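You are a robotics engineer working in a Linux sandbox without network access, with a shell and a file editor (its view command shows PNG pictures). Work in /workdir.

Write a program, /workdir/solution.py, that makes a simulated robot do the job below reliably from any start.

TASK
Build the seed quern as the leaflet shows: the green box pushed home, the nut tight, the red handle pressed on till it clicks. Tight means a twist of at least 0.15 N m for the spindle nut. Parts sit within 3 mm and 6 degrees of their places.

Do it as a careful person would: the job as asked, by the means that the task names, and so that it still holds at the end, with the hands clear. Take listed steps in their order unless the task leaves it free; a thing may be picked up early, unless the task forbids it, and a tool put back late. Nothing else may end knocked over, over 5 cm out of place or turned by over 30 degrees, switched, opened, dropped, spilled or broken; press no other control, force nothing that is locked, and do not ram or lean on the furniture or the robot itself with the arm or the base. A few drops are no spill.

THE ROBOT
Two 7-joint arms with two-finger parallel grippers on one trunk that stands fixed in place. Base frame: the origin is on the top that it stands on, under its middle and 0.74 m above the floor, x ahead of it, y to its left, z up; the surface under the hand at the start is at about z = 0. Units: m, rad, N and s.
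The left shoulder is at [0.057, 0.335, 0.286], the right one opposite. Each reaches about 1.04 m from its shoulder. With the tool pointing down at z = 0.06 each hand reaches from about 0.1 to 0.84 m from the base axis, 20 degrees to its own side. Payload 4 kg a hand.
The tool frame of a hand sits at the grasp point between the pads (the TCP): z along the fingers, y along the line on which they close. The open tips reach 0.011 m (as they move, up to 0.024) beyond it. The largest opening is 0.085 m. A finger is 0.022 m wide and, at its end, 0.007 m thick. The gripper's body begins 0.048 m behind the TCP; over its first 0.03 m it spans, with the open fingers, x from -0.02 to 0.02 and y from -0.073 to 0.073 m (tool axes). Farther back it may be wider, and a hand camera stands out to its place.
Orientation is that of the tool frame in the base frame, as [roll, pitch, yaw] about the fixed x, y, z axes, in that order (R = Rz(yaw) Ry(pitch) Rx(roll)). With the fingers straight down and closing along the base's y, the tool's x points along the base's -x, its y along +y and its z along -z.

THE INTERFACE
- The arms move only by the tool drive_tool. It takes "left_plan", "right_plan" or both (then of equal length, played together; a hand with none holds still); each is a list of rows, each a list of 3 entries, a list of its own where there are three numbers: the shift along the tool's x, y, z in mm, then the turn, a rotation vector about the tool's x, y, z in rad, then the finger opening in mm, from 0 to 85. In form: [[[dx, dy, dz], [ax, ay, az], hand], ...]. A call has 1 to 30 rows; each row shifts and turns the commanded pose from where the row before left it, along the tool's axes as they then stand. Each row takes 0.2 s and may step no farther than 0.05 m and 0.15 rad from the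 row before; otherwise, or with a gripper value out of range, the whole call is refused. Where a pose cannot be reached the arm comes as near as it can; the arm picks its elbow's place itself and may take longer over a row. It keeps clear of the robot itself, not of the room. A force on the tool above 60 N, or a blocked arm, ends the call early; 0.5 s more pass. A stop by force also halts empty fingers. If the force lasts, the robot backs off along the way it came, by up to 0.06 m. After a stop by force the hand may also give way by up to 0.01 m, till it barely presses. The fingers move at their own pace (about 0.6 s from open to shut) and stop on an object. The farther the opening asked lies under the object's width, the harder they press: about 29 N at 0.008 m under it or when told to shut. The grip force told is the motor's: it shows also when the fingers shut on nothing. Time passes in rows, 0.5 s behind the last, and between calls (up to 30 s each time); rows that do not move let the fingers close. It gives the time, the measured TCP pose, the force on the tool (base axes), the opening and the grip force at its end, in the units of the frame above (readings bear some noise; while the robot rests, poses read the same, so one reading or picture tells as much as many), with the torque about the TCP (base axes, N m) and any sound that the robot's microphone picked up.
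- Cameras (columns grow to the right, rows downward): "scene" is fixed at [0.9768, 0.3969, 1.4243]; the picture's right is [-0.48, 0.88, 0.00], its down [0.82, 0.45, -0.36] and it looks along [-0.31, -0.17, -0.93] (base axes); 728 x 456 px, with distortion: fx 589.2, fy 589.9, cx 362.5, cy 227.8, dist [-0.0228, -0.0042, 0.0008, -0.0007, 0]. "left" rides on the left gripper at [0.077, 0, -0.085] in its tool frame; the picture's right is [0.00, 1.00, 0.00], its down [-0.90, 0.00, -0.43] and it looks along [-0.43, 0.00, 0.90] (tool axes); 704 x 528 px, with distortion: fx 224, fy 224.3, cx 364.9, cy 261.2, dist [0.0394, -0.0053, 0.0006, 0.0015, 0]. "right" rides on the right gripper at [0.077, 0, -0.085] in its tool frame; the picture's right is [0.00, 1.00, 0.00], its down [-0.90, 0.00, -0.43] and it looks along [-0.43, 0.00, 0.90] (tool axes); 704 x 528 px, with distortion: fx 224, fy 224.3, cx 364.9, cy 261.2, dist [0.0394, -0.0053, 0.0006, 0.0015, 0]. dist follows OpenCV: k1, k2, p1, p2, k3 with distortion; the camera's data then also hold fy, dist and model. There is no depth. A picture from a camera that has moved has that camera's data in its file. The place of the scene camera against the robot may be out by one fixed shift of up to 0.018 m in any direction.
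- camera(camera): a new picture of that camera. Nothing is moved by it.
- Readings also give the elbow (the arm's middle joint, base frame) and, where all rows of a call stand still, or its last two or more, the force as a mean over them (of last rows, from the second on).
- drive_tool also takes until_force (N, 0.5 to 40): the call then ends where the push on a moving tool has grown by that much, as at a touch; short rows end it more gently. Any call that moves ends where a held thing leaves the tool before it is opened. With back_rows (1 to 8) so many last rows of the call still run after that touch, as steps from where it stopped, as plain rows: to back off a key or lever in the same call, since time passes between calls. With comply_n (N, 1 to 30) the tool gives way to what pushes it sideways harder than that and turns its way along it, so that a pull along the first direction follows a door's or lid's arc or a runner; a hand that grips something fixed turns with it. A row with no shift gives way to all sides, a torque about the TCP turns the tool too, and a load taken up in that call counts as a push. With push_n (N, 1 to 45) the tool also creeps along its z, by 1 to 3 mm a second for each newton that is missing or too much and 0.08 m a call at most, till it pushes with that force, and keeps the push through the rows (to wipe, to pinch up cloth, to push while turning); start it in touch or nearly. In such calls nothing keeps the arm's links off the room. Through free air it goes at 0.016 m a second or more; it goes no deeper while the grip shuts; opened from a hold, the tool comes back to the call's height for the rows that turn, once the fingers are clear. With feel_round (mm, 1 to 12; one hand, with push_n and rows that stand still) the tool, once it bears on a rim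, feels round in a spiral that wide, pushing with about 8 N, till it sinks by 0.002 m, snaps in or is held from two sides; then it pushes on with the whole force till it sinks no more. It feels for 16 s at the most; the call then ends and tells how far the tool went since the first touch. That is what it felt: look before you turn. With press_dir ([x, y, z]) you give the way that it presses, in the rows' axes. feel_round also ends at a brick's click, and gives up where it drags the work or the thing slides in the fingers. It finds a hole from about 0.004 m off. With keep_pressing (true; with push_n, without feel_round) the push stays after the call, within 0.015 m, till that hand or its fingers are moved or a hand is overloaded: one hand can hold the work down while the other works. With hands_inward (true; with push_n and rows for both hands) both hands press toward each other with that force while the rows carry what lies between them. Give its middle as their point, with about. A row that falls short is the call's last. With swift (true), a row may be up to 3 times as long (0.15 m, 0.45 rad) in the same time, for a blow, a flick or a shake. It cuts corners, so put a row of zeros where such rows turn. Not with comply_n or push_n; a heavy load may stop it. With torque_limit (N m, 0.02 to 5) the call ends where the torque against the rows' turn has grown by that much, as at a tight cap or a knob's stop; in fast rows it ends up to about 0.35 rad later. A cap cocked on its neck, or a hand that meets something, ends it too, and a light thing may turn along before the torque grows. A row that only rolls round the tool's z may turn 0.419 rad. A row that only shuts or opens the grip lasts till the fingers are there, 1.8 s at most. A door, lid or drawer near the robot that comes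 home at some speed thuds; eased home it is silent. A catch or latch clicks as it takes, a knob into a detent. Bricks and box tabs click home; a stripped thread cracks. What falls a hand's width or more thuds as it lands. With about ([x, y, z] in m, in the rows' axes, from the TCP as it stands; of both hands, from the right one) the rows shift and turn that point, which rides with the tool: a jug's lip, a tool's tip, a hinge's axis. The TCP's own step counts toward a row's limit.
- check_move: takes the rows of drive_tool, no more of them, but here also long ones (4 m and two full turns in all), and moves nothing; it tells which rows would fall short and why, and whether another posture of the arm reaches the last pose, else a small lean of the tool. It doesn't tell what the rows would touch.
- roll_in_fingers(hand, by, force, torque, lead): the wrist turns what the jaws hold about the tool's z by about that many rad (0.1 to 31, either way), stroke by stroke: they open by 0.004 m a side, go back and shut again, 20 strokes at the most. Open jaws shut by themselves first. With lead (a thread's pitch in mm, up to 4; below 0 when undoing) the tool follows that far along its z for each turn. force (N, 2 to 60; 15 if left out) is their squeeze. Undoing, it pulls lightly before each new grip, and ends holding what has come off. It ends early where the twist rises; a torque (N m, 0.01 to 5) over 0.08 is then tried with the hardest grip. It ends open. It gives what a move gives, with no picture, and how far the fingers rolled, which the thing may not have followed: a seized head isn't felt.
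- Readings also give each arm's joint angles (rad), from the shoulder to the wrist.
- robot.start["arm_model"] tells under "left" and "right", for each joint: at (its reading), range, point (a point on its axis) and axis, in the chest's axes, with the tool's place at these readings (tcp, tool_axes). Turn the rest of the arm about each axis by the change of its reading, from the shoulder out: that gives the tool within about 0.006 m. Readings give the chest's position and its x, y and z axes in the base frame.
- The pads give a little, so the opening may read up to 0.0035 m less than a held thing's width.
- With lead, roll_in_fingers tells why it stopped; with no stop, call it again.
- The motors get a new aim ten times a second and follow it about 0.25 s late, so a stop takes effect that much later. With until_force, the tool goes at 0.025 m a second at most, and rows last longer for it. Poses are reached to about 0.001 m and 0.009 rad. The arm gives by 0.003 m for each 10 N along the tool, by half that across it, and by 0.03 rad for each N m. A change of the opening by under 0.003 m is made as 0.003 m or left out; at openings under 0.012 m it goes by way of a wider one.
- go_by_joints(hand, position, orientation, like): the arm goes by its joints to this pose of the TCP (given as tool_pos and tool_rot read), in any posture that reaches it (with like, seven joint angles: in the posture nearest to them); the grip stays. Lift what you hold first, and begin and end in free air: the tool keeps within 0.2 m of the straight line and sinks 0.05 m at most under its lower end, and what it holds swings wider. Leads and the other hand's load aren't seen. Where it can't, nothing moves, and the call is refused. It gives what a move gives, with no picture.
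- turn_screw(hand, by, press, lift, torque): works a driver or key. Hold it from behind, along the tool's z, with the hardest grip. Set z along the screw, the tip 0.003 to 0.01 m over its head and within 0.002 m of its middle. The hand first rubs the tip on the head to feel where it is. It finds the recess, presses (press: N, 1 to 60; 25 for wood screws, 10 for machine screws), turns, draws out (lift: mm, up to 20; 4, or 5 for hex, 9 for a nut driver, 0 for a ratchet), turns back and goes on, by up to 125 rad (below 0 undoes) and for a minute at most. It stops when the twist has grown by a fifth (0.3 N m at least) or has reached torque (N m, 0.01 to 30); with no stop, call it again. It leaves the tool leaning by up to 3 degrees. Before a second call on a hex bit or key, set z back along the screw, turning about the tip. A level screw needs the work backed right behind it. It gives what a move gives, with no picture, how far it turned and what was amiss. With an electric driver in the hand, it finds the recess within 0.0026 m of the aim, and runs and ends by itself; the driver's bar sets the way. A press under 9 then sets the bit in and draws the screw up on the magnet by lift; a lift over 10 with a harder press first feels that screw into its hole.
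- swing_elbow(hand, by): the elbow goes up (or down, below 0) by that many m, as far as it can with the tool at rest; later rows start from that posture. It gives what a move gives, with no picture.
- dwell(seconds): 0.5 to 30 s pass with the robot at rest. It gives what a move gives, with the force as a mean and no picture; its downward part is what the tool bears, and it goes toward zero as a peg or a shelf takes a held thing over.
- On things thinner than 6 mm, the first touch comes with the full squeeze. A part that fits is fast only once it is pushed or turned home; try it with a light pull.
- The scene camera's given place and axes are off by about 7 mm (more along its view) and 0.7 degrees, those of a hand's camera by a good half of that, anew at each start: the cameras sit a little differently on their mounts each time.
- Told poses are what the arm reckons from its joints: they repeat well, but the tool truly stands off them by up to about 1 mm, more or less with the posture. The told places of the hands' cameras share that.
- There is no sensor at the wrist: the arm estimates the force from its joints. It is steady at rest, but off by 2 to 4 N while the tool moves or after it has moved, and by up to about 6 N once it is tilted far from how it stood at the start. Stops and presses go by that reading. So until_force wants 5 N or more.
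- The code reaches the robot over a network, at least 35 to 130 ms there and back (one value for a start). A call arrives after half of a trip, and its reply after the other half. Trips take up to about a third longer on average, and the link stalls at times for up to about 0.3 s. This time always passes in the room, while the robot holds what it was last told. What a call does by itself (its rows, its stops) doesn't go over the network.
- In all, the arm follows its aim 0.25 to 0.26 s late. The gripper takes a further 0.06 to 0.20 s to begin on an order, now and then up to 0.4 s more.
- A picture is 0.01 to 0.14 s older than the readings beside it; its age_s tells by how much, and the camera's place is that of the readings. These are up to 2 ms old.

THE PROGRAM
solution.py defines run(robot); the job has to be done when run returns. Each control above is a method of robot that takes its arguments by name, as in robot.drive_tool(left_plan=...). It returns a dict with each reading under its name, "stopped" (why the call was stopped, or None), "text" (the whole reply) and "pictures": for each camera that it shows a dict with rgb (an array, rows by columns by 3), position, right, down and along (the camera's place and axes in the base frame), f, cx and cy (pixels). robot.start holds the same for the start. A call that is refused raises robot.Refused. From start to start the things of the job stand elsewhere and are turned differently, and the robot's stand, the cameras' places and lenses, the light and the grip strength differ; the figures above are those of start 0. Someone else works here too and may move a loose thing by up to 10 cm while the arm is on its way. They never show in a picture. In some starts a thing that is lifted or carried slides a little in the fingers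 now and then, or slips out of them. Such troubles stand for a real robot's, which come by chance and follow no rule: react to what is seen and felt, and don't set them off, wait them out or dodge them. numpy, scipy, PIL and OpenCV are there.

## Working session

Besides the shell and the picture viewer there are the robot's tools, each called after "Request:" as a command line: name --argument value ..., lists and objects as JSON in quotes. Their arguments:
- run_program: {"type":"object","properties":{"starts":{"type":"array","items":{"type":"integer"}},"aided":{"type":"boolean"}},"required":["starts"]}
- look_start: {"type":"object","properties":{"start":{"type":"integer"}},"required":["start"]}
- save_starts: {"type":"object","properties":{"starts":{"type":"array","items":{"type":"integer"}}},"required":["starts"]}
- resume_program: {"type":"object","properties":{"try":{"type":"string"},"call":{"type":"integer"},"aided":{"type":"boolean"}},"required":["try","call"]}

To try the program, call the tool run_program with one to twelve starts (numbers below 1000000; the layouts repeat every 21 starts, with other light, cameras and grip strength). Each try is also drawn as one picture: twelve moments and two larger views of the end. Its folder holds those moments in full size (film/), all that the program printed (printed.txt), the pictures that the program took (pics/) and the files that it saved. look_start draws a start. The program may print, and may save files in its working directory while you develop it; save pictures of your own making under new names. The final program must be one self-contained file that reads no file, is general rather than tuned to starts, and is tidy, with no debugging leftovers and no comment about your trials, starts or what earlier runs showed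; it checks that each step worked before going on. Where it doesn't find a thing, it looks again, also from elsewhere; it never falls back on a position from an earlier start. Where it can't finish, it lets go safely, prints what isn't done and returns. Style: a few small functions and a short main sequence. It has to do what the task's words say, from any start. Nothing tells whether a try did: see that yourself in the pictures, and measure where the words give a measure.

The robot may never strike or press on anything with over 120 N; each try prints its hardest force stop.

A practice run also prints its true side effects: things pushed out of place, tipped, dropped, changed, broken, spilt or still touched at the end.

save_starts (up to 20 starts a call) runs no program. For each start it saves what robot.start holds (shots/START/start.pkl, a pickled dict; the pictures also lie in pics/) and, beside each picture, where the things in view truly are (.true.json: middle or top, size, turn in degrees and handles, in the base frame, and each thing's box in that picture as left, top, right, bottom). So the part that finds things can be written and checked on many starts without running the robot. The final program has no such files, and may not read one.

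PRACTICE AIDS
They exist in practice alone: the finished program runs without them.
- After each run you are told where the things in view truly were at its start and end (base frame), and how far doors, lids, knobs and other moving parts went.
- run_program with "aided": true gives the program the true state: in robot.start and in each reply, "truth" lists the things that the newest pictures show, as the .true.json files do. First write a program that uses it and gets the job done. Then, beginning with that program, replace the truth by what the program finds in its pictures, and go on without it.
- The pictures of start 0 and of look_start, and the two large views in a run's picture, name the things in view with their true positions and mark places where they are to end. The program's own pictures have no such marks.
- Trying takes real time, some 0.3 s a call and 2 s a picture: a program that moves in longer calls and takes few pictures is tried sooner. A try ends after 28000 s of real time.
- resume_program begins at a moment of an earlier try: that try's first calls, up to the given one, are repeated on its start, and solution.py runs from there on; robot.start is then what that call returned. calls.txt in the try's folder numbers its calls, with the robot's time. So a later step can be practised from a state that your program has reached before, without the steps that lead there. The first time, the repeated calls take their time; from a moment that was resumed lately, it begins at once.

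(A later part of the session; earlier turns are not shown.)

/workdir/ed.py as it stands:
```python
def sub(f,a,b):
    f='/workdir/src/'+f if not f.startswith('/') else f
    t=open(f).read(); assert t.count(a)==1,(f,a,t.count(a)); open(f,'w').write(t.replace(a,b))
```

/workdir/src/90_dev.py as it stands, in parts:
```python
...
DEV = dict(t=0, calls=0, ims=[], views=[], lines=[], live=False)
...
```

```bash
cd /workdir && cat src/80_job.py src/90_dev.py build.py
```

```text
# ---------------------------------------------------------------- the steps of the leaflet

# The box's way in, as arguments of on_rails: one corner comes down between the rails first and is laid against its rail.
ENTRY = [(-94, 8, 10, -2.5, 6), (-76, 8, 10, -2.5, 6), (-75.5, 1.5, 10, -2.5, 6), (-75, 1.5, 10, 1.8, 6),
         (-66, 1.5, 9, 1.8), (-20, 1.5, 4), (20, 1)]
HOME = 76
# Twists to ask for, roll by roll; the lesser ones are for fingers that slip before they reach the first.
TWISTS = [0.3] * 9 + [0.23] * 2 + [0.18] * 2


def all_round(T):
    return [T @ spin(angle) for angle in range(0, 360, 15)]


def fit_pillar(bench):
    base, waiting = bench.base, [part for part in bench.those("loose", "held") if part.name == "pillar"]
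    if not waiting:
        raise Trouble("a pillar is not to be found")
    free = [corner for corner in CORNERS
            if all(norm(part.T[:3, 3] - carry(base.T, (*corner, 11))) > 10 for part in bench.those("built"))]
    pillar = min(waiting, key=lambda part: (part.state != "held", norm(part.middle - base.middle)))
    install(bench, pillar, lambda: [T for corner in free for T in all_round(base.T @ shift(*corner, 11))], 11)


def fit_deck(bench):
    """Small parts that the deck would put out of the hand's reach are moved away first."""
    for part in bench.those("loose"):
        if part.name in ("handle", "nut") and clearance([part], bench.those("built")) < 25:
            move_aside(bench, part)
    install(bench, bench.named("deck"), lambda: [bench.base.T @ shift(z=72) @ spin(angle) for angle in (0, 180)], 11)


def on_rails(base, nose, up=0, pitch=0, side=0, yaw=0):
    """The box's pose with its front lower edge at that y of the base, and that far above the base's top."""
    return base.T @ pose((side, nose, 22 + up), (0, 0, yaw)) @ pose(turn=(-pitch, 0, 0)) @ shift(y=-75)


def nose_of(base, box):
    """How far in the box's nose is; None unless it lies between the rails."""
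    nose = carry(inv(base.T) @ box.T, (0, 75, 0))[1]
    off = inv(on_rails(base, nose)) @ box.T
    return nose if norm(off[:3, 3]) < 3 and norm(turn_of(off)) < 3 and nose > -20 else None


def insert_box(bench, box):
    """Carries the box in under the deck, nose down, as far as the hand can go with it."""
    base = bench.base
    for part in bench.those("loose"):
        if part is not box and part.wire[:, 2].max() > base.T[2, 3] + 20 and clearance([part], [bench.runway()]) < 0:
            move_aside(bench, part)
    arm = fetch(bench, box, lambda: [on_rails(base, *ENTRY[0])], lambda: [on_rails(base, *ENTRY[-1])])
    over = on_rails(base, 110, 60) @ inv(arm.grip)
    back = 25 * base.T[:3, 1] - 60 * np.sign(over[:3, 0] @ base.T[:3, 1]) * base.T[:3, 1]
    sight_quern(bench, [bench.look_from(arm, pose(side * base.T[:3, 0] + back) @ over) for side in (-150, 150)])
    bench.travel(arm, on_rails(base, *ENTRY[0]) @ inv(arm.grip))
    sight_held(arm)
    way = [on_rails(base, *stage) @ inv(arm.grip) for stage in ENTRY]
    for number, T in enumerate(way):
        done = arm.feel(T, 12, 4)
        log("slid", done, (inv(T @ arm.grip @ shift(y=75)) @ box.T @ shift(y=75))[:3, 3].round(1), arm.reply[arm.side + "_ft_force"])  # DEV
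        if not done:
            for T in way[:number][::-1]:
                arm.move(T, 8)
            raise Trouble("the box does not go between its rails")
    arm.feel(on_rails(base, ENTRY[-1][0], -0.5) @ inv(arm.grip))
    leave(arm, 14, 60)


def sight_box(bench, arm, box):
    """Measures from beside the rails how far in the box's nose is."""
    base = bench.base
    yaw = min((bearing(side * base.T[:, 0]) for side in (-1, 1)), key=lambda yaw: abs(wrap(yaw - arm.easy_yaw(base.middle))))
    view = bench.look_from(arm, tool_at(carry(base.T, (0, -150, 70)), yaw))
    sight_quern(bench, [view])
    others = bench.things(box)
    seen = refine(box, [view], others, (1, 5, 1, 0, 0, 1), (8, 5, 3, 2, 1.5, 1.5), base.T[:3, :3])
    log("box", round(support([seen], [view], others), 2), (inv(on_rails(base, 0)) @ seen.T)[:3, 3].round(1), turn_of(inv(base.T) @ seen.T).round(1))  # DEV
    show([view], [seen], others)  # DEV
    if support([seen], [view], others) < 0.25 or nose_of(base, seen) is None:
        box.state = "lost"
        raise Trouble("the box does not lie between its rails")
    box.T = seen.T
    return nose_of(base, box)


def push_box(bench, arm, box, start):
    """Pushes the box home with the side of the shut fingers against its knob."""
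    base = bench.base

    def pushing(nose, yaw):
        knob = carry(on_rails(base, nose), (0, -91 - 11, 17))
        return arm.ease(tool_at(knob, yaw, max(nose - 20, 0) / 7 * base.T[:3, 0]) @ shift(z=-fingertip(0)))

    def cost(yaw):
        T = pushing(HOME + 2, yaw)
        return clearance([Body(gripper(0), T)], bench.things(box)) < 2, arm.strain(T)

    yaw = min((bearing(side * base.T[:, 1]) for side in (-1, 1)), key=cost)
    arm.opening = 0
    bench.travel(arm, arm.ease(shift(z=45) @ pushing(start - 10, yaw)))
    if not arm.feel(pushing(start - 10, yaw), 8, 5):
        raise Trouble("the fingers met something behind the box")
    done = arm.feel(pushing(HOME - 6, yaw), 10, 4) and arm.feel(pushing(HOME + 2, yaw), 6, 1)
    log("pushed", done, (inv(base.T) @ arm.tool)[:3, 3] - (inv(base.T) @ pushing(76, yaw))[:3, 3], arm.reply[arm.side + "_ft_force"])  # DEV
    reached = carry(inv(base.T) @ arm.tool, (0, 0, fingertip(0)))[1] + 91 + 11 + 75
    box.T = on_rails(base, np.clip(reached, start, HOME))
    arm.move(pushing(reached - 25, yaw), 15)


def slide_box(bench):
    box = bench.named("box")
    if box.state == "held" or nose_of(bench.base, box) is None:
        insert_box(bench, box)
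    arm = bench.arm_for(carry(bench.base.T, (0, -130, 0)))
    for _ in range(4):
        nose = sight_box(bench, arm, box)
        if nose > HOME - 1.8:
            box.state = "built"
            return
        box.state = "loose"
        push_box(bench, arm, box, nose)
    raise Trouble("the box does not go home")


def fit_bed_stone(bench):
    deck = bench.named("deck")
    install(bench, bench.named("bed stone"), lambda: all_round(deck.T @ shift(z=12)), 64)


def fit_runner(bench):
    base, bed = bench.base, bench.named("bed stone")
    install(bench, bench.named("runner"), lambda: [pose(carry(bed.T, (0, 0, 18)), turn_of(base.T))], 46)


def round_the_nut(arm, deck):
    """The tool pose from which the fingers reach the nut all the way down its thread."""
    p = carry(deck.T, (0, 0, 68 + fingertip(30)))
    return tool_at(p, arm.easy_yaw(p) + 90)


def start_nut(bench, nut, deck):
    """Presses the nut lightly onto the thread; gives the arm that holds it there."""
    def places():
        return all_round(deck.T @ shift(z=73))

    if is_at(bench, nut, lambda: [deck.T @ shift(z=z) for z in range(65, 77, 2)], 5):
        arm = bench.arm_for(nut.middle)
        arm.opening = 46
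        bench.travel(arm, shift(z=35) @ round_the_nut(arm, deck))
        arm.feel(round_the_nut(arm, deck))
        arm.hold(nut, 30)
        arm.feel(shift(z=-1.5) @ arm.aim, 6, 1)
        return arm
    arm = fetch(bench, nut, places)
    place = hover(bench, arm, places, 4)
    if askew(arm.grip):
        raise Trouble("the nut has tipped in the fingers")
    place = place @ spin(split_tool(round_the_nut(arm, deck))[1] - arm.yaw)
    arm.move(shift(z=12) @ place @ inv(arm.grip))
    lower(arm, shift(z=-1) @ place, 5, 6)
    return arm


def screw_nut(bench):
    deck, nut = bench.named("deck"), bench.named("nut")
    arm = start_nut(bench, nut, deck)
    for number, twist in enumerate(TWISTS):
        tight = arm.roll(350 if number else 175, twist)
        log("rolled", (inv(round_the_nut(arm, deck)) @ arm.tool)[:3, 3].round(1), arm.reply["stopped"], arm.reply.get("fingers rolled"), round(arm.gap, 1))  # DEV
        if tight or arm.gap < 33:
            break
        arm.opening = 46
        arm.move(round_the_nut(arm, deck))
    leave(arm, 16)
    if not tight:
        raise Trouble("the nut does not get tight")
    confirm(bench, arm, nut, deck.T @ shift(z=65))


def fit_hopper(bench):
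    runner = bench.named("runner")
    install(bench, bench.named("hopper"), lambda: all_round(runner.T @ shift(z=20)), 28)


def clicked(bench):
    return any(sound in arm.sounds for arm in bench.arms for sound in ("snap", "click"))


def press_handle(bench):
    runner, handle = bench.named("runner"), bench.named("handle")

    def places():
        return all_round(runner.T @ PIN)

    if is_at(bench, handle, places, 6):
        arm, place = bench.arm_for(handle.middle), handle.T
        arm.opening = 0
        bench.travel(arm, tool_at(carry(place, (0, 0, 125)), arm.easy_yaw(handle.middle)))
    else:
        for arm in bench.arms:
            arm.sounds = ""
        arm, place = set_on(bench, handle, places, 46)
        arm.fingers(0)
    top = tool_at(carry(place, (0, 0, 68 + fingertip(0))), arm.yaw)
    arm.move(shift(z=4) @ top, 8)
    for force in (12, 20, 28, 36, 45):
        if not clicked(bench):
            arm.press(force)
            log("pressed", force, (arm.tool[:3, 3] - top[:3, 3]).round(1), arm.reply[arm.side + "_ft_force"], arm.reply["stopped"], arm.sounds)  # DEV
    arm.move(shift(z=15) @ top, 8)
    arm.fingers(60)
    if not clicked(bench):
        raise Trouble("the handle does not click")
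    confirm(bench, arm, handle, place)


STEPS = {"pillar": fit_pillar, "deck": fit_deck, "box": slide_box, "bed stone": fit_bed_stone, "runner": fit_runner,
         "nut": screw_nut, "hopper": fit_hopper, "handle": press_handle}


# ---------------------------------------------------------------- the job

ATTEMPTS = 12


def build(bench, offset):
    """Takes stock, does the steps that are still to be done, and makes sure that the box has stayed home."""
    for arm in bench.arms:
        arm.reset()
    (take_stock if bench.board else survey)(bench, offset)
    while bench.to_do():
        log("STEP", bench.to_do()[0])  # DEV
        STEPS[bench.to_do()[0]](bench)
    slide_box(bench)


def withdraw(bench):
    """Draws the hands out of whatever they were doing and takes them to their rest poses."""
    for arm in sorted(bench.arms, key=lambda arm: bool(arm.held)):
        with contextlib.suppress(Trouble, arm.robot.Refused):
            if not arm.held and norm(arm.tool[:3, 3] - arm.rest[:3, 3]) > 20:
                arm.move(arm.ease(arm.aim @ shift(z=-50)), 15)
            bench.travel(arm, arm.rest, alone=False)


def let_go(bench):
    for arm in bench.arms:
        with contextlib.suppress(Trouble, arm.robot.Refused):
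            if arm.held:
                put_aside(bench, arm)
    withdraw(bench)


def run(robot):
    robot = dev_start(robot)  # DEV
    bench = Bench(robot)
    DEV["bench"] = bench  # DEV
    for attempt in range(ATTEMPTS):
        try:
            build(bench, OFFSETS[attempt % len(OFFSETS)])
            break
        except (Trouble, robot.Refused) as trouble:
            print("Trouble:", trouble) if not DEV["live"] else 0  # DEV
            log("TROUBLE", trouble)  # DEV
            withdraw(bench)
    let_go(bench)
    print("Not done: " + ", ".join(bench.to_do()) if bench.to_do() else "The quern is built.")
import pickle, time, os, traceback
DEV = dict(t=0, calls=0, ims=[], views=[], lines=[], live=False)
def fmt(b):
    if isinstance(b, Body):
        if b.name == "tool":
            p, yaw, lean = split_tool(b.T); return f"<tool {p.round().tolist()} yaw {yaw:.0f} lean {norm(lean):.0f}>"
        return f"<{b.name} {b.T[:3, 3].round(1).tolist()} yaw {bearing(b.T[:, 0]):.1f} tilt {angle_between(b.T[:3, 2], UP):.1f}>"
    if isinstance(b, np.ndarray): return str([float(x) for x in b.round(2).ravel()]).replace(", ", ",")
    return str(b).replace("np.float64", "").replace("np.float32", "")
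def log(*a):
    line = f"{DEV['t']:.0f}/{DEV['calls']} " + " ".join(map(fmt, a)).replace("\n", " ")
    DEV["lines"].append(line)
    if DEV["live"]:
        with open("log.txt", "a") as f: f.write(line + "\n")
    else: print(line)
def note_view(view):
    view.call = DEV["calls"]; b = DEV.get("bench"); a = view.arm
    DEV["views"].append(dict(call=view.call, side=a.side, tool=view.tool, gap=a.gap, mount=a.mount.copy(), held=(a.held.name, a.grip.copy()) if a.held else None,
                             things=[(t.name, t.T.copy()) for t in b.things()] if b else []))
def show(views, bodies, others):
    if DEV["live"]:
        for v in views:
            im = sketch(v, bodies, others, 320); cv2.putText(im, f"{v.call} {bodies[-1].name}", (2, 12), 0, .45, (0, 255, 255)); cv2.imwrite(f"show/{len(DEV['ims']):03d}_{v.call}.jpg", im); DEV["ims"].append(0)
def brief(text, kw):
    side = kw.get("hand") or ("left" if "left_plan" in kw else "right" if "right_plan" in kw else "")
    if not side: return ""
    other = "right_" if side == "left" else "left_"
    return " | ".join(l.replace(side + "_", "").replace(", ", ",") for l in text.splitlines() if not l.startswith((other, "chest")) and "joints allow" not in l)
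class Spy:
    def __init__(s, r): s.r = r; s.start = r.start; s.Refused = r.Refused
    def __getattr__(s, k):
        f = getattr(s.r, k)
        def g(**kw):
            DEV["calls"] += 1; out = f(**kw); DEV["t"] = out.get("t", DEV["t"])
            with open("replies.txt", "a") as fh: fh.write(f"{DEV['calls']} {k} { {a: (len(b) if 'plan' in a else b) for a, b in kw.items()} } {brief(out['text'], kw)}\n")
            if "truth" in out: DEV.setdefault("truth", []).append((DEV["calls"], out["truth"]))
            odd = {a: b for a, b in out.items() if k != "camera" and a not in s.start and a != "truth" and "mean force" not in a and "joints allow" not in a and not a.startswith(("stopped in row", "fingers rolled", "strokes"))}
            if odd: log("ODD", odd)
            return out
        return g
def dev_start(robot):
    DEV["live"] = True; os.makedirs("show", exist_ok=True); DEV["t0"] = time.time(); return Spy(robot)
def dev_end():
    log("END real", round(time.time() - DEV["t0"]), "cpu", round(time.process_time()), traceback.format_exc()[-600:] if "NoneType: None" not in traceback.format_exc() else "")
    pickle.dump(dict(views=DEV["views"], truth=DEV.get("truth"), searches=DEV.get("searches")), open("views.pkl", "wb"))
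    print(*[l[:90] for l in DEV["lines"] if "TROUBLE" in l or "SLID" in l][:8], sep="\n")
def note_search(bench, views):
    DEV.setdefault("searches", []).append(dict(calls=[v.call for v in views], board=bench.board.T.copy(), things=[(t.name, t.T.copy()) for t in bench.things()],
                                              lost=[(t.name, None if t.T is None else t.T.copy()) for t in bench.those("lost")]))
_run = run
def run(robot):
    try: _run(robot)
    finally: dev_end()
import glob,sys,re
final='final' in sys.argv
t=''
for f in sorted(glob.glob('/workdir/src/*.py')):
    if final and 'dev' in f: continue
    t+=open(f).read()
if final:
    t=''.join(l for l in t.splitlines(True) if not l.rstrip().endswith('# DEV'))
    t=re.sub(r'\n{4,}','\n\n\n',t).rstrip()+'\n'
compile(t,'solution.py','exec');open('/workdir/solution.py','w').write(t);print(len(t.splitlines()),'lines')
```

```bash
cd /workdir && python3 - <<'E'
from ed import sub
sub('80_job.py','''            print("Trouble:", trouble) if not DEV["live"] else 0  # DEV
''','''            print("Trouble:", trouble)
''')
E
python3 build.py
```

```text
1767 lines
```

Request:
run_program --starts '[63,44,46,47,51,54,55,56,58,59,61,62]'

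```text
start 63: the program did not end by itself; ended at 93 s after 32 calls; force stops 0; side effects: none; picture: runs/018_start63/film.png
truly, at the start (base frame, m): quern base middle [0.483, 0.117, 0.026], turned 89.0 degrees; pillar middle [0.579, -0.281, 0.045], turned -55.0 degrees; pillar middle [0.495, -0.262, 0.045], turned 1.0 degrees; pillar middle [0.679, -0.066, 0.045], turned -71.0 degrees; pillar middle [0.644, -0.28, 0.045], turned 98.0 degrees; meal scoop box middle [0.47, 0.266, 0.026], turned 89.0 degrees; quern deck middle [0.482, -0.125, 0.047], turned 156.0 degrees; bed stone middle [0.376, 0.472, 0.036], turned -136.0 degrees; runner stone middle [0.562, 0.447, 0.027], turned 105.0 degrees; hopper middle [0.634, 0.275, 0.031], turned -32.0 degrees; spindle nut middle [0.649, 0.016, 0.016], turned 32.0 degrees; turning handle middle [0.37, 0.142, 0.018], turned 63.0 degrees; seed quern leaflet middle [0.188, 0.022, 0.133], turned 93.0 degrees; seed quern parts board middle [0.517, 0.114, 0.011], turned 89.0 degrees
truly, at the end (base frame, m): quern base middle [0.483, 0.117, 0.026], turned 89.0 degrees; pillar middle [0.579, -0.281, 0.045], turned -55.0 degrees; pillar middle [0.495, -0.262, 0.045], turned 1.0 degrees; pillar middle [0.679, -0.066, 0.045], turned -71.0 degrees; pillar middle [0.644, -0.28, 0.045], turned 98.0 degrees; meal scoop box middle [0.47, 0.266, 0.026], turned 89.0 degrees; quern deck middle [0.482, -0.125, 0.047], turned 156.0 degrees; bed stone middle [0.376, 0.472, 0.036], turned -136.0 degrees; runner stone middle [0.562, 0.447, 0.027], turned 105.0 degrees; hopper middle [0.634, 0.275, 0.031], turned -32.0 degrees; spindle nut middle [0.649, 0.016, 0.016], turned 32.0 degrees; turning handle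 middle [0.37, 0.142, 0.018], turned 63.0 degrees; seed quern parts board middle [0.517, 0.114, 0.011], turned 89.0 degrees; seed quern leaflet middle [0.188, 0.022, 0.133], turned 93.0 degrees

start 44: the program did not end by itself; ended at 92 s after 33 calls; force stops 0; side effects: none; picture: runs/018_start44/film.png
truly, at the start (base frame, m): quern base middle [0.49, 0.014, 0.026], turned 90.0 degrees; pillar middle [0.475, -0.348, 0.045], turned 20.0 degrees; pillar middle [0.378, -0.092, 0.045], turned -127.0 degrees; pillar middle [0.614, -0.398, 0.045], turned 3.0 degrees; pillar middle [0.536, -0.36, 0.045], turned -177.0 degrees; meal scoop box middle [0.435, 0.199, 0.026], turned -133.0 degrees; quern deck middle [0.457, -0.221, 0.047], turned 90.0 degrees; bed stone middle [0.417, 0.359, 0.036], turned 165.0 degrees; runner stone middle [0.563, 0.389, 0.027], turned 93.0 degrees; hopper middle [0.614, 0.18, 0.031], turned 90.0 degrees; spindle nut middle [0.685, -0.141, 0.014], turned -180.0 degrees; turning handle middle [0.381, -0.042, 0.018], turned 96.0 degrees; seed quern parts board middle [0.51, 0.014, 0.011], turned 90.0 degrees; seed quern leaflet middle [0.194, 0.028, 0.133], turned 93.0 degrees
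truly, at the end (base frame, m): quern base middle [0.49, 0.014, 0.026], turned 90.0 degrees; pillar middle [0.475, -0.348, 0.045], turned 20.0 degrees; pillar middle [0.378, -0.092, 0.045], turned -127.0 degrees; pillar middle [0.614, -0.398, 0.045], turned 3.0 degrees; pillar middle [0.536, -0.36, 0.045], turned -177.0 degrees; meal scoop box middle [0.435, 0.199, 0.026], turned -133.0 degrees; quern deck middle [0.457, -0.221, 0.047], turned 90.0 degrees; bed stone middle [0.417, 0.359, 0.036], turned 165.0 degrees; runner stone middle [0.563, 0.389, 0.027], turned 93.0 degrees; hopper middle [0.614, 0.18, 0.031], turned 90.0 degrees; spindle nut middle [0.685, -0.141, 0.014], turned -180.0 degrees; turning handle middle [0.381, -0.042, 0.018], turned 96.0 degrees; seed quern parts board middle [0.51, 0.014, 0.011], turned 90.0 degrees; seed quern leaflet middle [0.194, 0.028, 0.133], turned 93.0 degrees

start 46: the program ran to its end; ended at 834 s after 337 calls; force stops 0; side effects: none; picture: runs/018_start46/film.png
truly, at the start (base frame, m): quern base middle [0.489, -0.061, 0.026], turned 90.0 degrees; pillar middle [0.689, -0.231, 0.036], turned 99.0 degrees; pillar middle [0.689, -0.067, 0.036], turned 143.0 degrees; pillar middle [0.673, -0.185, 0.045], turned -168.0 degrees; pillar middle [0.578, -0.413, 0.045], turned -4.0 degrees; meal scoop box middle [0.451, 0.098, 0.026], turned 90.0 degrees; quern deck middle [0.455, -0.296, 0.047], turned 90.0 degrees; bed stone middle [0.428, 0.315, 0.036], turned -99.0 degrees; runner stone middle [0.589, 0.267, 0.027], turned -71.0 degrees; hopper middle [0.593, 0.138, 0.031], turned 104.0 degrees; spindle nut middle [0.595, -0.22, 0.016], turned -168.0 degrees; turning handle middle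 [0.623, -0.053, 0.018], turned -104.0 degrees; seed quern parts board middle [0.509, -0.061, 0.011], turned 90.0 degrees; seed quern leaflet middle [0.195, 0.021, 0.133], turned 93.0 degrees
truly, at the end (base frame, m): quern base middle [0.489, -0.061, 0.026], turned 90.0 degrees; pillar middle [0.549, -0.136, 0.056], turned 112.0 degrees; pillar middle [0.429, -0.136, 0.056], turned 141.0 degrees; pillar middle [0.429, 0.014, 0.056], turned -132.0 degrees; pillar middle [0.549, 0.014, 0.056], turned 43.0 degrees; meal scoop box middle [0.496, -0.062, 0.048], turned 90.0 degrees; quern deck middle [0.489, -0.062, 0.119], turned 90.0 degrees; bed stone middle [0.49, -0.061, 0.119], turned -151.0 degrees; runner stone middle [0.49, -0.062, 0.129], turned 90.0 degrees; hopper middle [0.49, -0.062, 0.153], turned 87.0 degrees; spindle nut middle [0.489, -0.062, 0.152], turned -57.0 degrees; turning handle middle [0.49, -0.017, 0.165], turned 149.0 degrees; sponge middle [0.365, 0.605, 0.156]; seed quern parts board middle [0.509, -0.061, 0.011], turned 90.0 degrees
The quern is built.

start 47: the program ran to its end; ended at 1040 s after 474 calls; force stops 0; side effects: none; picture: runs/018_start47/film.png
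truly, at the start (base frame, m): quern base middle [0.487, 0.014, 0.026], turned -5.0 degrees; pillar middle [0.683, -0.217, 0.036], turned -27.0 degrees; pillar middle [0.649, -0.076, 0.045], turned -178.0 degrees; pillar middle [0.571, -0.195, 0.023], turned -95.0 degrees; pillar middle [0.664, -0.018, 0.045], turned -72.0 degrees; meal scoop box middle [0.421, 0.179, 0.026], turned -88.0 degrees; quern deck middle [0.449, -0.253, 0.047], turned -173.0 degrees; bed stone middle [0.379, 0.356, 0.036], turned 102.0 degrees; runner stone middle [0.57, 0.408, 0.027], turned -160.0 degrees; hopper middle [0.61, 0.272, 0.031], turned -25.0 degrees; spindle nut middle [0.682, 0.043, 0.014], turned 81.0 degrees; turning handle middle [0.634, 0.192, 0.018], turned 178.0 degrees; seed quern parts board middle [0.508, 0.034, 0.011], turned 89.0 degrees; seed quern leaflet middle [0.19, 0.036, 0.133], turned 87.0 degrees
truly, at the end (base frame, m): quern base middle [0.487, 0.014, 0.026], turned -5.0 degrees; pillar middle [0.558, -0.051, 0.056], turned -5.0 degrees; pillar middle [0.417, 0.08, 0.056], turned -158.0 degrees; pillar middle [0.567, 0.068, 0.056], turned 70.0 degrees; pillar middle [0.408, -0.04, 0.056], turned -56.0 degrees; meal scoop box middle [0.487, 0.007, 0.048], turned -4.0 degrees; quern deck middle [0.488, 0.014, 0.119], turned 176.0 degrees; bed stone middle [0.488, 0.014, 0.119], turned 55.0 degrees; runner stone middle [0.488, 0.014, 0.129], turned -5.0 degrees; hopper middle [0.489, 0.014, 0.153], turned -52.0 degrees; spindle nut middle [0.488, 0.014, 0.152], turned 116.0 degrees; turning handle middle [0.533, 0.01, 0.165], turned 29.0 degrees; sponge middle [0.365, 0.705, 0.156]; coffee bean beaker middle [0.51, 0.8, 0.18], turned -90.0 degrees
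Trouble: the hopper does not go onto its place
Trouble: the handle slipped out of the fingers
The quern is built.
716/310 SLID
723/314 TROUBLE the hopper does not go onto its place
835/373 TROUBLE the handle slipped out of the fingers

start 51: the program did not end by itself; ended at 93 s after 32 calls; force stops 0; side effects: none; picture: runs/018_start51/film.png
truly, at the start (base frame, m): quern base middle [0.465, 0.034, 0.026], turned 23.0 degrees; pillar middle [0.639, -0.359, 0.045], turned 143.0 degrees; pillar middle [0.69, -0.116, 0.036], turned -13.0 degrees; pillar middle [0.569, -0.365, 0.045], turned 159.0 degrees; pillar middle [0.587, -0.228, 0.045], turned -178.0 degrees; meal scoop box middle [0.453, 0.205, 0.026], turned 90.0 degrees; quern deck middle [0.455, -0.19, 0.047], turned 90.0 degrees; bed stone middle [0.391, 0.332, 0.036], turned -94.0 degrees; runner stone middle [0.591, 0.383, 0.027], turned 95.0 degrees; hopper middle [0.615, 0.21, 0.031], turned 90.0 degrees; spindle nut middle [0.684, -0.01, 0.014], turned 163.0 degrees; turning handle middle [0.628, 0.012, 0.018], turned 41.0 degrees; seed quern parts board middle [0.51, 0.045, 0.011], turned 90.0 degrees; seed quern leaflet middle [0.189, 0.01, 0.133], turned 83.0 degrees
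truly, at the end (base frame, m): quern base middle [0.465, 0.034, 0.026], turned 23.0 degrees; pillar middle [0.639, -0.359, 0.045], turned 143.0 degrees; pillar middle [0.69, -0.116, 0.036], turned -13.0 degrees; pillar middle [0.569, -0.365, 0.045], turned 159.0 degrees; pillar middle [0.587, -0.228, 0.045], turned -178.0 degrees; meal scoop box middle [0.453, 0.205, 0.026], turned 90.0 degrees; quern deck middle [0.455, -0.19, 0.047], turned 90.0 degrees; bed stone middle [0.391, 0.332, 0.036], turned -94.0 degrees; runner stone middle [0.591, 0.383, 0.027], turned 95.0 degrees; hopper middle [0.615, 0.21, 0.031], turned 90.0 degrees; spindle nut middle [0.684, -0.01, 0.014], turned 163.0 degrees; turning handle middle [0.628, 0.012, 0.018], turned 41.0 degrees; seed quern parts board middle [0.51, 0.045, 0.011], turned 90.0 degrees; seed quern leaflet middle [0.189, 0.01, 0.133], turned 83.0 degrees

start 54: the simulator could not run this start; take another

start 55: the program ran to its end; ended at 852 s after 374 calls; force stops 0; side effects: none; picture: runs/018_start55/film.png
truly, at the start (base frame, m): quern base middle [0.49, -0.055, 0.026], turned 90.0 degrees; pillar middle [0.561, -0.436, 0.045], turned 76.0 degrees; pillar middle [0.355, -0.153, 0.045], turned -119.0 degrees; pillar middle [0.667, -0.176, 0.045], turned -123.0 degrees; pillar middle [0.583, -0.27, 0.045], turned 106.0 degrees; meal scoop box middle [0.453, 0.105, 0.026], turned 90.0 degrees; quern deck middle [0.409, -0.372, 0.047], turned 1.0 degrees; bed stone middle [0.371, 0.313, 0.036], turned 18.0 degrees; runner stone middle [0.554, 0.259, 0.027], turned -1.0 degrees; hopper middle [0.671, 0.03, 0.031], turned -22.0 degrees; spindle nut middle [0.622,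 -0.094, 0.016], turned -131.0 degrees; turning handle middle [0.377, 0.03, 0.018], turned -117.0 degrees; seed quern parts board middle [0.51, -0.055, 0.011], turned 90.0 degrees; seed quern leaflet middle [0.178, -0.023, 0.133], turned 83.0 degrees
truly, at the end (base frame, m): quern base middle [0.49, -0.055, 0.026], turned 90.0 degrees; pillar middle [0.55, 0.02, 0.056], turned 134.0 degrees; pillar middle [0.43, -0.129, 0.056], turned -118.0 degrees; pillar middle [0.43, 0.021, 0.056], turned -92.0 degrees; pillar middle [0.55, -0.13, 0.056], turned 124.0 degrees; meal scoop box middle [0.497, -0.054, 0.048], turned 90.0 degrees; quern deck middle [0.491, -0.054, 0.119], turned 90.0 degrees; bed stone middle [0.491, -0.054, 0.119], turned -24.0 degrees; runner stone middle [0.492, -0.053, 0.129], turned 90.0 degrees; hopper middle [0.492, -0.053, 0.153], turned -19.0 degrees; spindle nut middle [0.491, -0.054, 0.152], turned -37.0 degrees; turning handle middle [0.492, -0.008, 0.165], turned -119.0 degrees; sponge middle [0.365, 0.605, 0.156]; coffee bean beaker middle [0.51, 0.7, 0.18], turned -90.0 degrees; seed quern parts board middle [0.51, -0.055, 0.011], turned 90.0 degrees
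Trouble: the fingers met something on their way to the runner
The quern is built.
436/227 TROUBLE the fingers met something on their way to the runner

start 56: the program ran to its end; ended at 1092 s after 450 calls; force stops 0; side effects: none; picture: runs/018_start56/film.png
truly, at the start (base frame, m): quern base middle [0.486, 0.047, 0.026], turned 90.0 degrees; pillar middle [0.547, -0.172, 0.045], turned -67.0 degrees; pillar middle [0.381, -0.088, 0.045], turned 8.0 degrees; pillar middle [0.44, -0.147, 0.045], turned 137.0 degrees; pillar middle [0.657, -0.249, 0.045], turned -176.0 degrees; meal scoop box middle [0.45, 0.207, 0.026], turned 90.0 degrees; quern deck middle [0.491, -0.293, 0.047], turned 7.0 degrees; bed stone middle [0.404, 0.391, 0.036], turned -133.0 degrees; runner stone middle [0.567, 0.327, 0.027], turned 90.0 degrees; hopper middle [0.69, 0.228, 0.028], turned -25.0 degrees; spindle nut middle [0.671, 0.139, 0.016], turned 108.0 degrees; turning handle middle [0.652, 0.37, 0.018], turned 64.0 degrees; seed quern parts board middle [0.506, 0.047, 0.011], turned 90.0 degrees; seed quern leaflet middle [0.181, -0.02, 0.133], turned 93.0 degrees
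truly, at the end (base frame, m): quern base middle [0.486, 0.048, 0.026], turned 90.0 degrees; pillar middle [0.426, 0.123, 0.056], turned -30.0 degrees; pillar middle [0.426, -0.027, 0.056], turned 7.0 degrees; pillar middle [0.546, -0.027, 0.056], turned 134.0 degrees; pillar middle [0.546, 0.123, 0.056], turned -134.0 degrees; meal scoop box middle [0.493, 0.047, 0.048], turned 90.0 degrees; quern deck middle [0.486, 0.048, 0.119], turned 89.0 degrees; bed stone middle [0.486, 0.049, 0.119], turned -170.0 degrees; runner stone middle [0.486, 0.048, 0.129], turned 89.0 degrees; hopper middle [0.486, 0.048, 0.153], turned -42.0 degrees; spindle nut middle [0.486, 0.048, 0.152], turned 175.0 degrees; turning handle middle [0.486, 0.093, 0.165], turned -150.0 degrees; sponge middle [0.365, 0.705, 0.156]; coffee bean beaker middle [0.51, 0.8, 0.18], turned -90.0 degrees; seed quern parts board middle [0.506, 0.047, 0.011], turned 90.0 degrees
Trouble: the box slipped out of the fingers
Trouble: the box slipped out of the fingers
Trouble: the bed stone slipped out of the fingers
The quern is built.
266/126 SLID
296/144 TROUBLE the box slipped out of the fingers
424/193 TROUBLE the box slipped out of the fingers
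614/273 TROUBLE the bed stone slipped out of the fingers

start 58: the program ran to its end; ended at 2514 s after 1038 calls; force stops 0; side effects: sq hopper on the floor; picture: runs/018_start58/film.png
truly, at the start (base frame, m): quern base middle [0.49, -0.053, 0.026], turned 90.0 degrees; pillar middle [0.664, -0.234, 0.045], turned 112.0 degrees; pillar middle [0.686, -0.385, 0.036], turned 101.0 degrees; pillar middle [0.597, -0.462, 0.045], turned -48.0 degrees; pillar middle [0.402, -0.179, 0.045], turned 128.0 degrees; meal scoop box middle [0.455, 0.108, 0.026], turned 90.0 degrees; quern deck middle [0.459, -0.394, 0.047], turned 5.0 degrees; bed stone middle [0.409, 0.248, 0.036], turned 164.0 degrees; runner stone middle [0.565, 0.311, 0.027], turned 124.0 degrees; hopper middle [0.694, 0.066, 0.028], turned -66.0 degrees; spindle nut middle [0.626, -0.05, 0.016], turned 57.0 degrees; turning handle middle [0.664, 0.201, 0.018], turned 102.0 degrees; seed quern parts board middle [0.51, -0.053, 0.011], turned 90.0 degrees; seed quern leaflet middle [0.191, 0.018, 0.133], turned 81.0 degrees
truly, at the end (base frame, m): quern base middle [0.49, -0.053, 0.026], turned 90.0 degrees; pillar middle [0.431, 0.023, 0.056], turned 157.0 degrees; pillar middle [0.549, -0.129, 0.056], turned 128.0 degrees; pillar middle [0.551, 0.021, 0.056], turned 1.0 degrees; pillar middle [0.43, -0.127, 0.056], turned 130.0 degrees; meal scoop box middle [0.497, -0.052, 0.048], turned 90.0 degrees; quern deck middle [0.49, -0.053, 0.119], turned 89.0 degrees; bed stone middle [0.49, -0.053, 0.119], turned 130.0 degrees; runner stone middle [0.491, -0.053, 0.129], turned 89.0 degrees; spindle nut middle [0.49, -0.053, 0.152], turned 142.0 degrees; turning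 handle middle [0.667, 0.202, 0.018], turned 18.0 degrees; sponge middle [0.365, 0.605, 0.156]; seed quern parts board middle [0.51, -0.053, 0.011], turned 90.0 degrees
Trouble: the deck slipped out of the fingers
Trouble: the deck slipped out of the fingers
Trouble: the quern is not where it was
Trouble: the bed stone slipped out of the fingers
Trouble: the hopper slipped out of the fingers
Trouble: the left arm did not get where it was sent
Trouble: the hopper is not to be found
Trouble: the hopper is not to be found
Trouble: the hopper is not to be found
Trouble: the hopper is not to be found
Trouble: the left arm did not get where it was sent
Trouble: the hopper is not to be found
Not done: hopper, handle
263/125 TROUBLE the deck slipped out of the fingers
380/170 TROUBLE the deck slipped out of the fingers
500/223 TROUBLE the quern is not where it was
652/298 TROUBLE the bed stone slipped out of the fingers
1024/419 TROUBLE the hopper slipped out of the fingers
1182/483 TROUBLE the left arm did not get where it was sent
1403/576 TROUBLE the hopper is not to be found
1660/684 TROUBLE the hopper is not to be found

start 59: the program ran to its end; ended at 884 s after 369 calls; force stops 0; side effects: none; picture: runs/018_start59/film.png
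truly, at the start (base frame, m): quern base middle [0.513, 0.018, 0.026], turned -91.0 degrees; pillar middle [0.57, -0.157, 0.045], turned 142.0 degrees; pillar middle [0.592, -0.215, 0.045], turned 75.0 degrees; pillar middle [0.685, -0.024, 0.036], turned -138.0 degrees; pillar middle [0.669, -0.412, 0.011], turned 4.0 degrees; meal scoop box middle [0.45, 0.212, 0.026], turned 90.0 degrees; quern deck middle [0.45, -0.234, 0.047], turned -98.0 degrees; bed stone middle [0.393, 0.355, 0.036], turned -148.0 degrees; runner stone middle [0.577, 0.419, 0.027], turned 39.0 degrees; hopper middle [0.599, 0.205, 0.031], turned 71.0 degrees; spindle nut middle [0.672, -0.069, 0.016], turned -173.0 degrees; turning handle middle [0.364, 0.088, 0.018], turned 169.0 degrees; seed quern parts board middle [0.508, 0.052, 0.011], turned 90.0 degrees; seed quern leaflet middle [0.194, 0.039, 0.133], turned 86.0 degrees
truly, at the end (base frame, m): quern base middle [0.513, 0.018, 0.026], turned -91.0 degrees; pillar middle [0.572, -0.058, 0.056], turned 157.0 degrees; pillar middle [0.455, 0.095, 0.056], turned 104.0 degrees; pillar middle [0.452, -0.056, 0.056], turned -127.0 degrees; pillar middle [0.575, 0.092, 0.056], turned -133.0 degrees; meal scoop box middle [0.506, 0.018, 0.048], turned -91.0 degrees; quern deck middle [0.513, 0.018, 0.119], turned -91.0 degrees; bed stone middle [0.514, 0.018, 0.119], turned 177.0 degrees; runner stone middle [0.514, 0.018, 0.129], turned -92.0 degrees; hopper middle [0.514, 0.018, 0.153], turned 53.0 degrees; spindle nut middle [0.513, 0.018, 0.152], turned -80.0 degrees; turning handle middle [0.513, -0.027, 0.165], turned -152.0 degrees; sponge middle [0.365, 0.705, 0.156]; coffee bean beaker middle [0.51, 0.8, 0.18], turned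 -90.0 degrees; seed quern parts board middle [0.508, 0.052, 0.011], turned 90.0 degrees
Trouble: the deck is not where it was
The quern is built.
202/88 SLID
280/135 TROUBLE the deck is not where it was

start 61: the program ran to its end; ended at 751 s after 324 calls; force stops 0; side effects: none; picture: runs/018_start61/film.png
truly, at the start (base frame, m): quern base middle [0.496, -0.051, 0.026], turned 89.0 degrees; pillar middle [0.69, -0.385, 0.036], turned -40.0 degrees; pillar middle [0.649, -0.457, 0.045], turned 66.0 degrees; pillar middle [0.394, -0.177, 0.045], turned 8.0 degrees; pillar middle [0.588, -0.247, 0.045], turned -56.0 degrees; meal scoop box middle [0.462, 0.11, 0.026], turned 89.0 degrees; quern deck middle [0.444, -0.38, 0.047], turned -109.0 degrees; bed stone middle [0.396, 0.269, 0.036], turned 12.0 degrees; runner stone middle [0.585, 0.316, 0.027], turned 113.0 degrees; hopper middle [0.655, 0.11, 0.031], turned -46.0 degrees; spindle nut middle [0.677, -0.139, 0.016], turned -59.0 degrees; turning handle middle [0.677, -0.052, 0.018], turned 48.0 degrees; seed quern parts board middle [0.516, -0.051, 0.011], turned 89.0 degrees; seed quern leaflet middle [0.196, -0.037, 0.133], turned 83.0 degrees
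truly, at the end (base frame, m): quern base middle [0.496, -0.051, 0.026], turned 89.0 degrees; pillar middle [0.556, -0.126, 0.056], turned -4.0 degrees; pillar middle [0.557, 0.024, 0.056], turned 125.0 degrees; pillar middle [0.436, -0.126, 0.056], turned 18.0 degrees; pillar middle [0.437, 0.025, 0.056], turned -26.0 degrees; meal scoop box middle [0.503, -0.05, 0.048], turned 89.0 degrees; quern deck middle [0.496, -0.051, 0.119], turned -91.0 degrees; bed stone middle [0.497, -0.05, 0.119], turned -20.0 degrees; runner stone middle [0.497, -0.05, 0.129], turned 89.0 degrees; hopper middle [0.498, -0.05, 0.153], turned -62.0 degrees; spindle nut middle [0.496, -0.051, 0.152], turned 34.0 degrees; turning handle middle [0.498, -0.005, 0.165], turned 120.0 degrees; sponge middle [0.365, 0.605, 0.156]; coffee bean beaker middle [0.51, 0.7, 0.18], turned -90.0 degrees; seed quern parts board middle [0.516, -0.051, 0.011], turned 89.0 degrees
The quern is built.

start 62: the program ran to its end; ended at 932 s after 398 calls; force stops 0; side effects: none; picture: runs/018_start62/film.png
truly, at the start (base frame, m): quern base middle [0.477, 0.035, 0.026], turned 92.0 degrees; pillar middle [0.608, -0.045, 0.02], turned -147.0 degrees; pillar middle [0.674, -0.312, 0.045], turned -31.0 degrees; pillar middle [0.569, -0.269, 0.02], turned -91.0 degrees; pillar middle [0.558, -0.359, 0.045], turned 12.0 degrees; meal scoop box middle [0.453, 0.205, 0.026], turned 90.0 degrees; quern deck middle [0.423, -0.273, 0.047], turned -173.0 degrees; bed stone middle [0.366, 0.377, 0.036], turned -7.0 degrees; runner stone middle [0.53, 0.38, 0.027], turned 31.0 degrees; hopper middle [0.629, 0.208, 0.031], turned 56.0 degrees; spindle nut middle [0.351, -0.019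, 0.016], turned -94.0 degrees; turning handle middle [0.601, -0.144, 0.018], turned -179.0 degrees; seed quern leaflet middle [0.195, 0.034, 0.133], turned 89.0 degrees; seed quern parts board middle [0.51, 0.045, 0.011], turned 90.0 degrees
truly, at the end (base frame, m): quern base middle [0.477, 0.035, 0.026], turned 92.0 degrees; pillar middle [0.42, -0.041, 0.056], turned -146.0 degrees; pillar middle [0.54, -0.037, 0.056], turned 2.0 degrees; pillar middle [0.535, 0.112, 0.056], turned 66.0 degrees; meal scoop box middle [0.484, 0.035, 0.048], turned 92.0 degrees; quern deck middle [0.478, 0.035, 0.119], turned -88.0 degrees; bed stone middle [0.478, 0.036, 0.119], turned -52.0 degrees; runner stone middle [0.478, 0.035, 0.129], turned 92.0 degrees; hopper middle [0.478, 0.035, 0.153], turned 27.0 degrees; spindle nut middle [0.478, 0.035, 0.152], turned -21.0 degrees; turning handle middle [0.476, 0.08, 0.165], turned -149.0 degrees; sponge middle [0.365, 0.705, 0.156]; coffee bean beaker middle [0.51, 0.8, 0.18], turned -90.0 degrees; seed quern parts board middle [0.51, 0.045, 0.011], turned 90.0 degrees
Trouble: the fingers met something on their way to the runner
The quern is built.
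458/229 TROUBLE the fingers met something on their way to the runner
```

```bash
cd /workdir; for s in 63 44 51; do echo == $s; ls runs/018_start$s; tail -5 runs/018_start$s/printed.txt; tail -8 runs/018_start$s/log.txt; tail -3 runs/018_start$s/calls.txt | cut -c1-200; done; ls runs/018_start54 2>/dev/null; free -m; for s in 46 47 55 56 58 59 61 62; do tail -1 runs/018_start$s/log.txt; done
```

```text
== 63
calls.txt
film
film.png
log.txt
pics
printed.txt
replies.txt
show
solution.py
50/19 way round base [325.0,128.0]
78/25 calibrated right <base [483.4, 116.4, 9.0] yaw 88.9 tilt 0.0> [(0.71), (0.79), (0.8), (0.79)] [2.3,1.9,5.2]
93/32 calibrated left <base [483.2, 116.2, 9.0] yaw 87.6 tilt 0.0> [(0.8), (0.83), (0.82), (0.83)] [0.2,1.2,-2.5]
93/32 board <board [517.3, 113.3, -0.0] yaw 88.7 tilt 0.0> <leaflet [291.4, 28.2, 21.0] yaw 91.8 tilt 56.7> <rack [517.3, 113.3, -0.0] yaw 88.7 tilt 0.0>
30 89.5 s camera
31 92.9 s drive_tool
32 93.0 s camera
== 44
calls.txt
film
film.png
log.txt
pics
printed.txt
replies.txt
show
solution.py
48/19 way round base [351.0,259.0]
77/26 calibrated right <base [490.1, 13.6, 9.0] yaw 90.5 tilt 0.0> [(0.75), (0.8), (0.8), (0.82)] [0.7,0.1,-5.7]
92/33 calibrated left <base [489.7, 13.6, 9.0] yaw 90.6 tilt 0.0> [(0.78), (0.82), (0.82), (0.83)] [-0.9,-3.4,1.1]
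92/33 board <board [509.6, 12.7, -0.0] yaw 90.4 tilt 0.0> <leaflet [280.9, 33.1, 0.2] yaw 95.7 tilt 61.4> <rack [509.6, 12.7, -0.0] yaw 90.4 tilt 0.0>
92/33 spotted 0.76 <deck [457.1, -222.0, 8.9] yaw 90.4 tilt 0.0>
31 88.7 s camera
32 92.2 s drive_tool
33 92.2 s camera
== 51
calls.txt
film
film.png
log.txt
pics
printed.txt
replies.txt
show
solution.py
49/19 way round base [404.0,87.0]
77/25 calibrated right <base [464.5, 34.2, 9.0] yaw 23.6 tilt 0.0> [(0.71), (0.79), (0.8), (0.8)] [7.2,1.6,-1.5]
92/32 calibrated left <base [465.1, 33.6, 9.0] yaw 23.4 tilt 0.0> [(0.76), (0.79), (0.79), (0.79)] [-0.4,-1.9,4.3]
92/32 board <board [509.5, 44.5, -0.0] yaw 90.0 tilt 0.0> <leaflet [278.8, -0.4, 3.2] yaw 87.2 tilt 56.1> <rack [509.5, 44.5, -0.0] yaw 90.0 tilt 0.0>
30 89.1 s camera
31 92.5 s drive_tool
32 92.7 s camera
               total        used        free      shared  buff/cache   available
Mem:            3984         259        3799          13          99        3725
Swap:              0           0           0
834/337 END real 1421 cpu 91 
1040/474 END real 1641 cpu 106 
852/374 END real 1445 cpu 84 
1092/450 END real 1645 cpu 141 
2514/1038 END real 2813 cpu 275 
884/369 END real 1461 cpu 104 
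751/324 END real 1338 cpu 75 
932/398 END real 1513 cpu 86 
```

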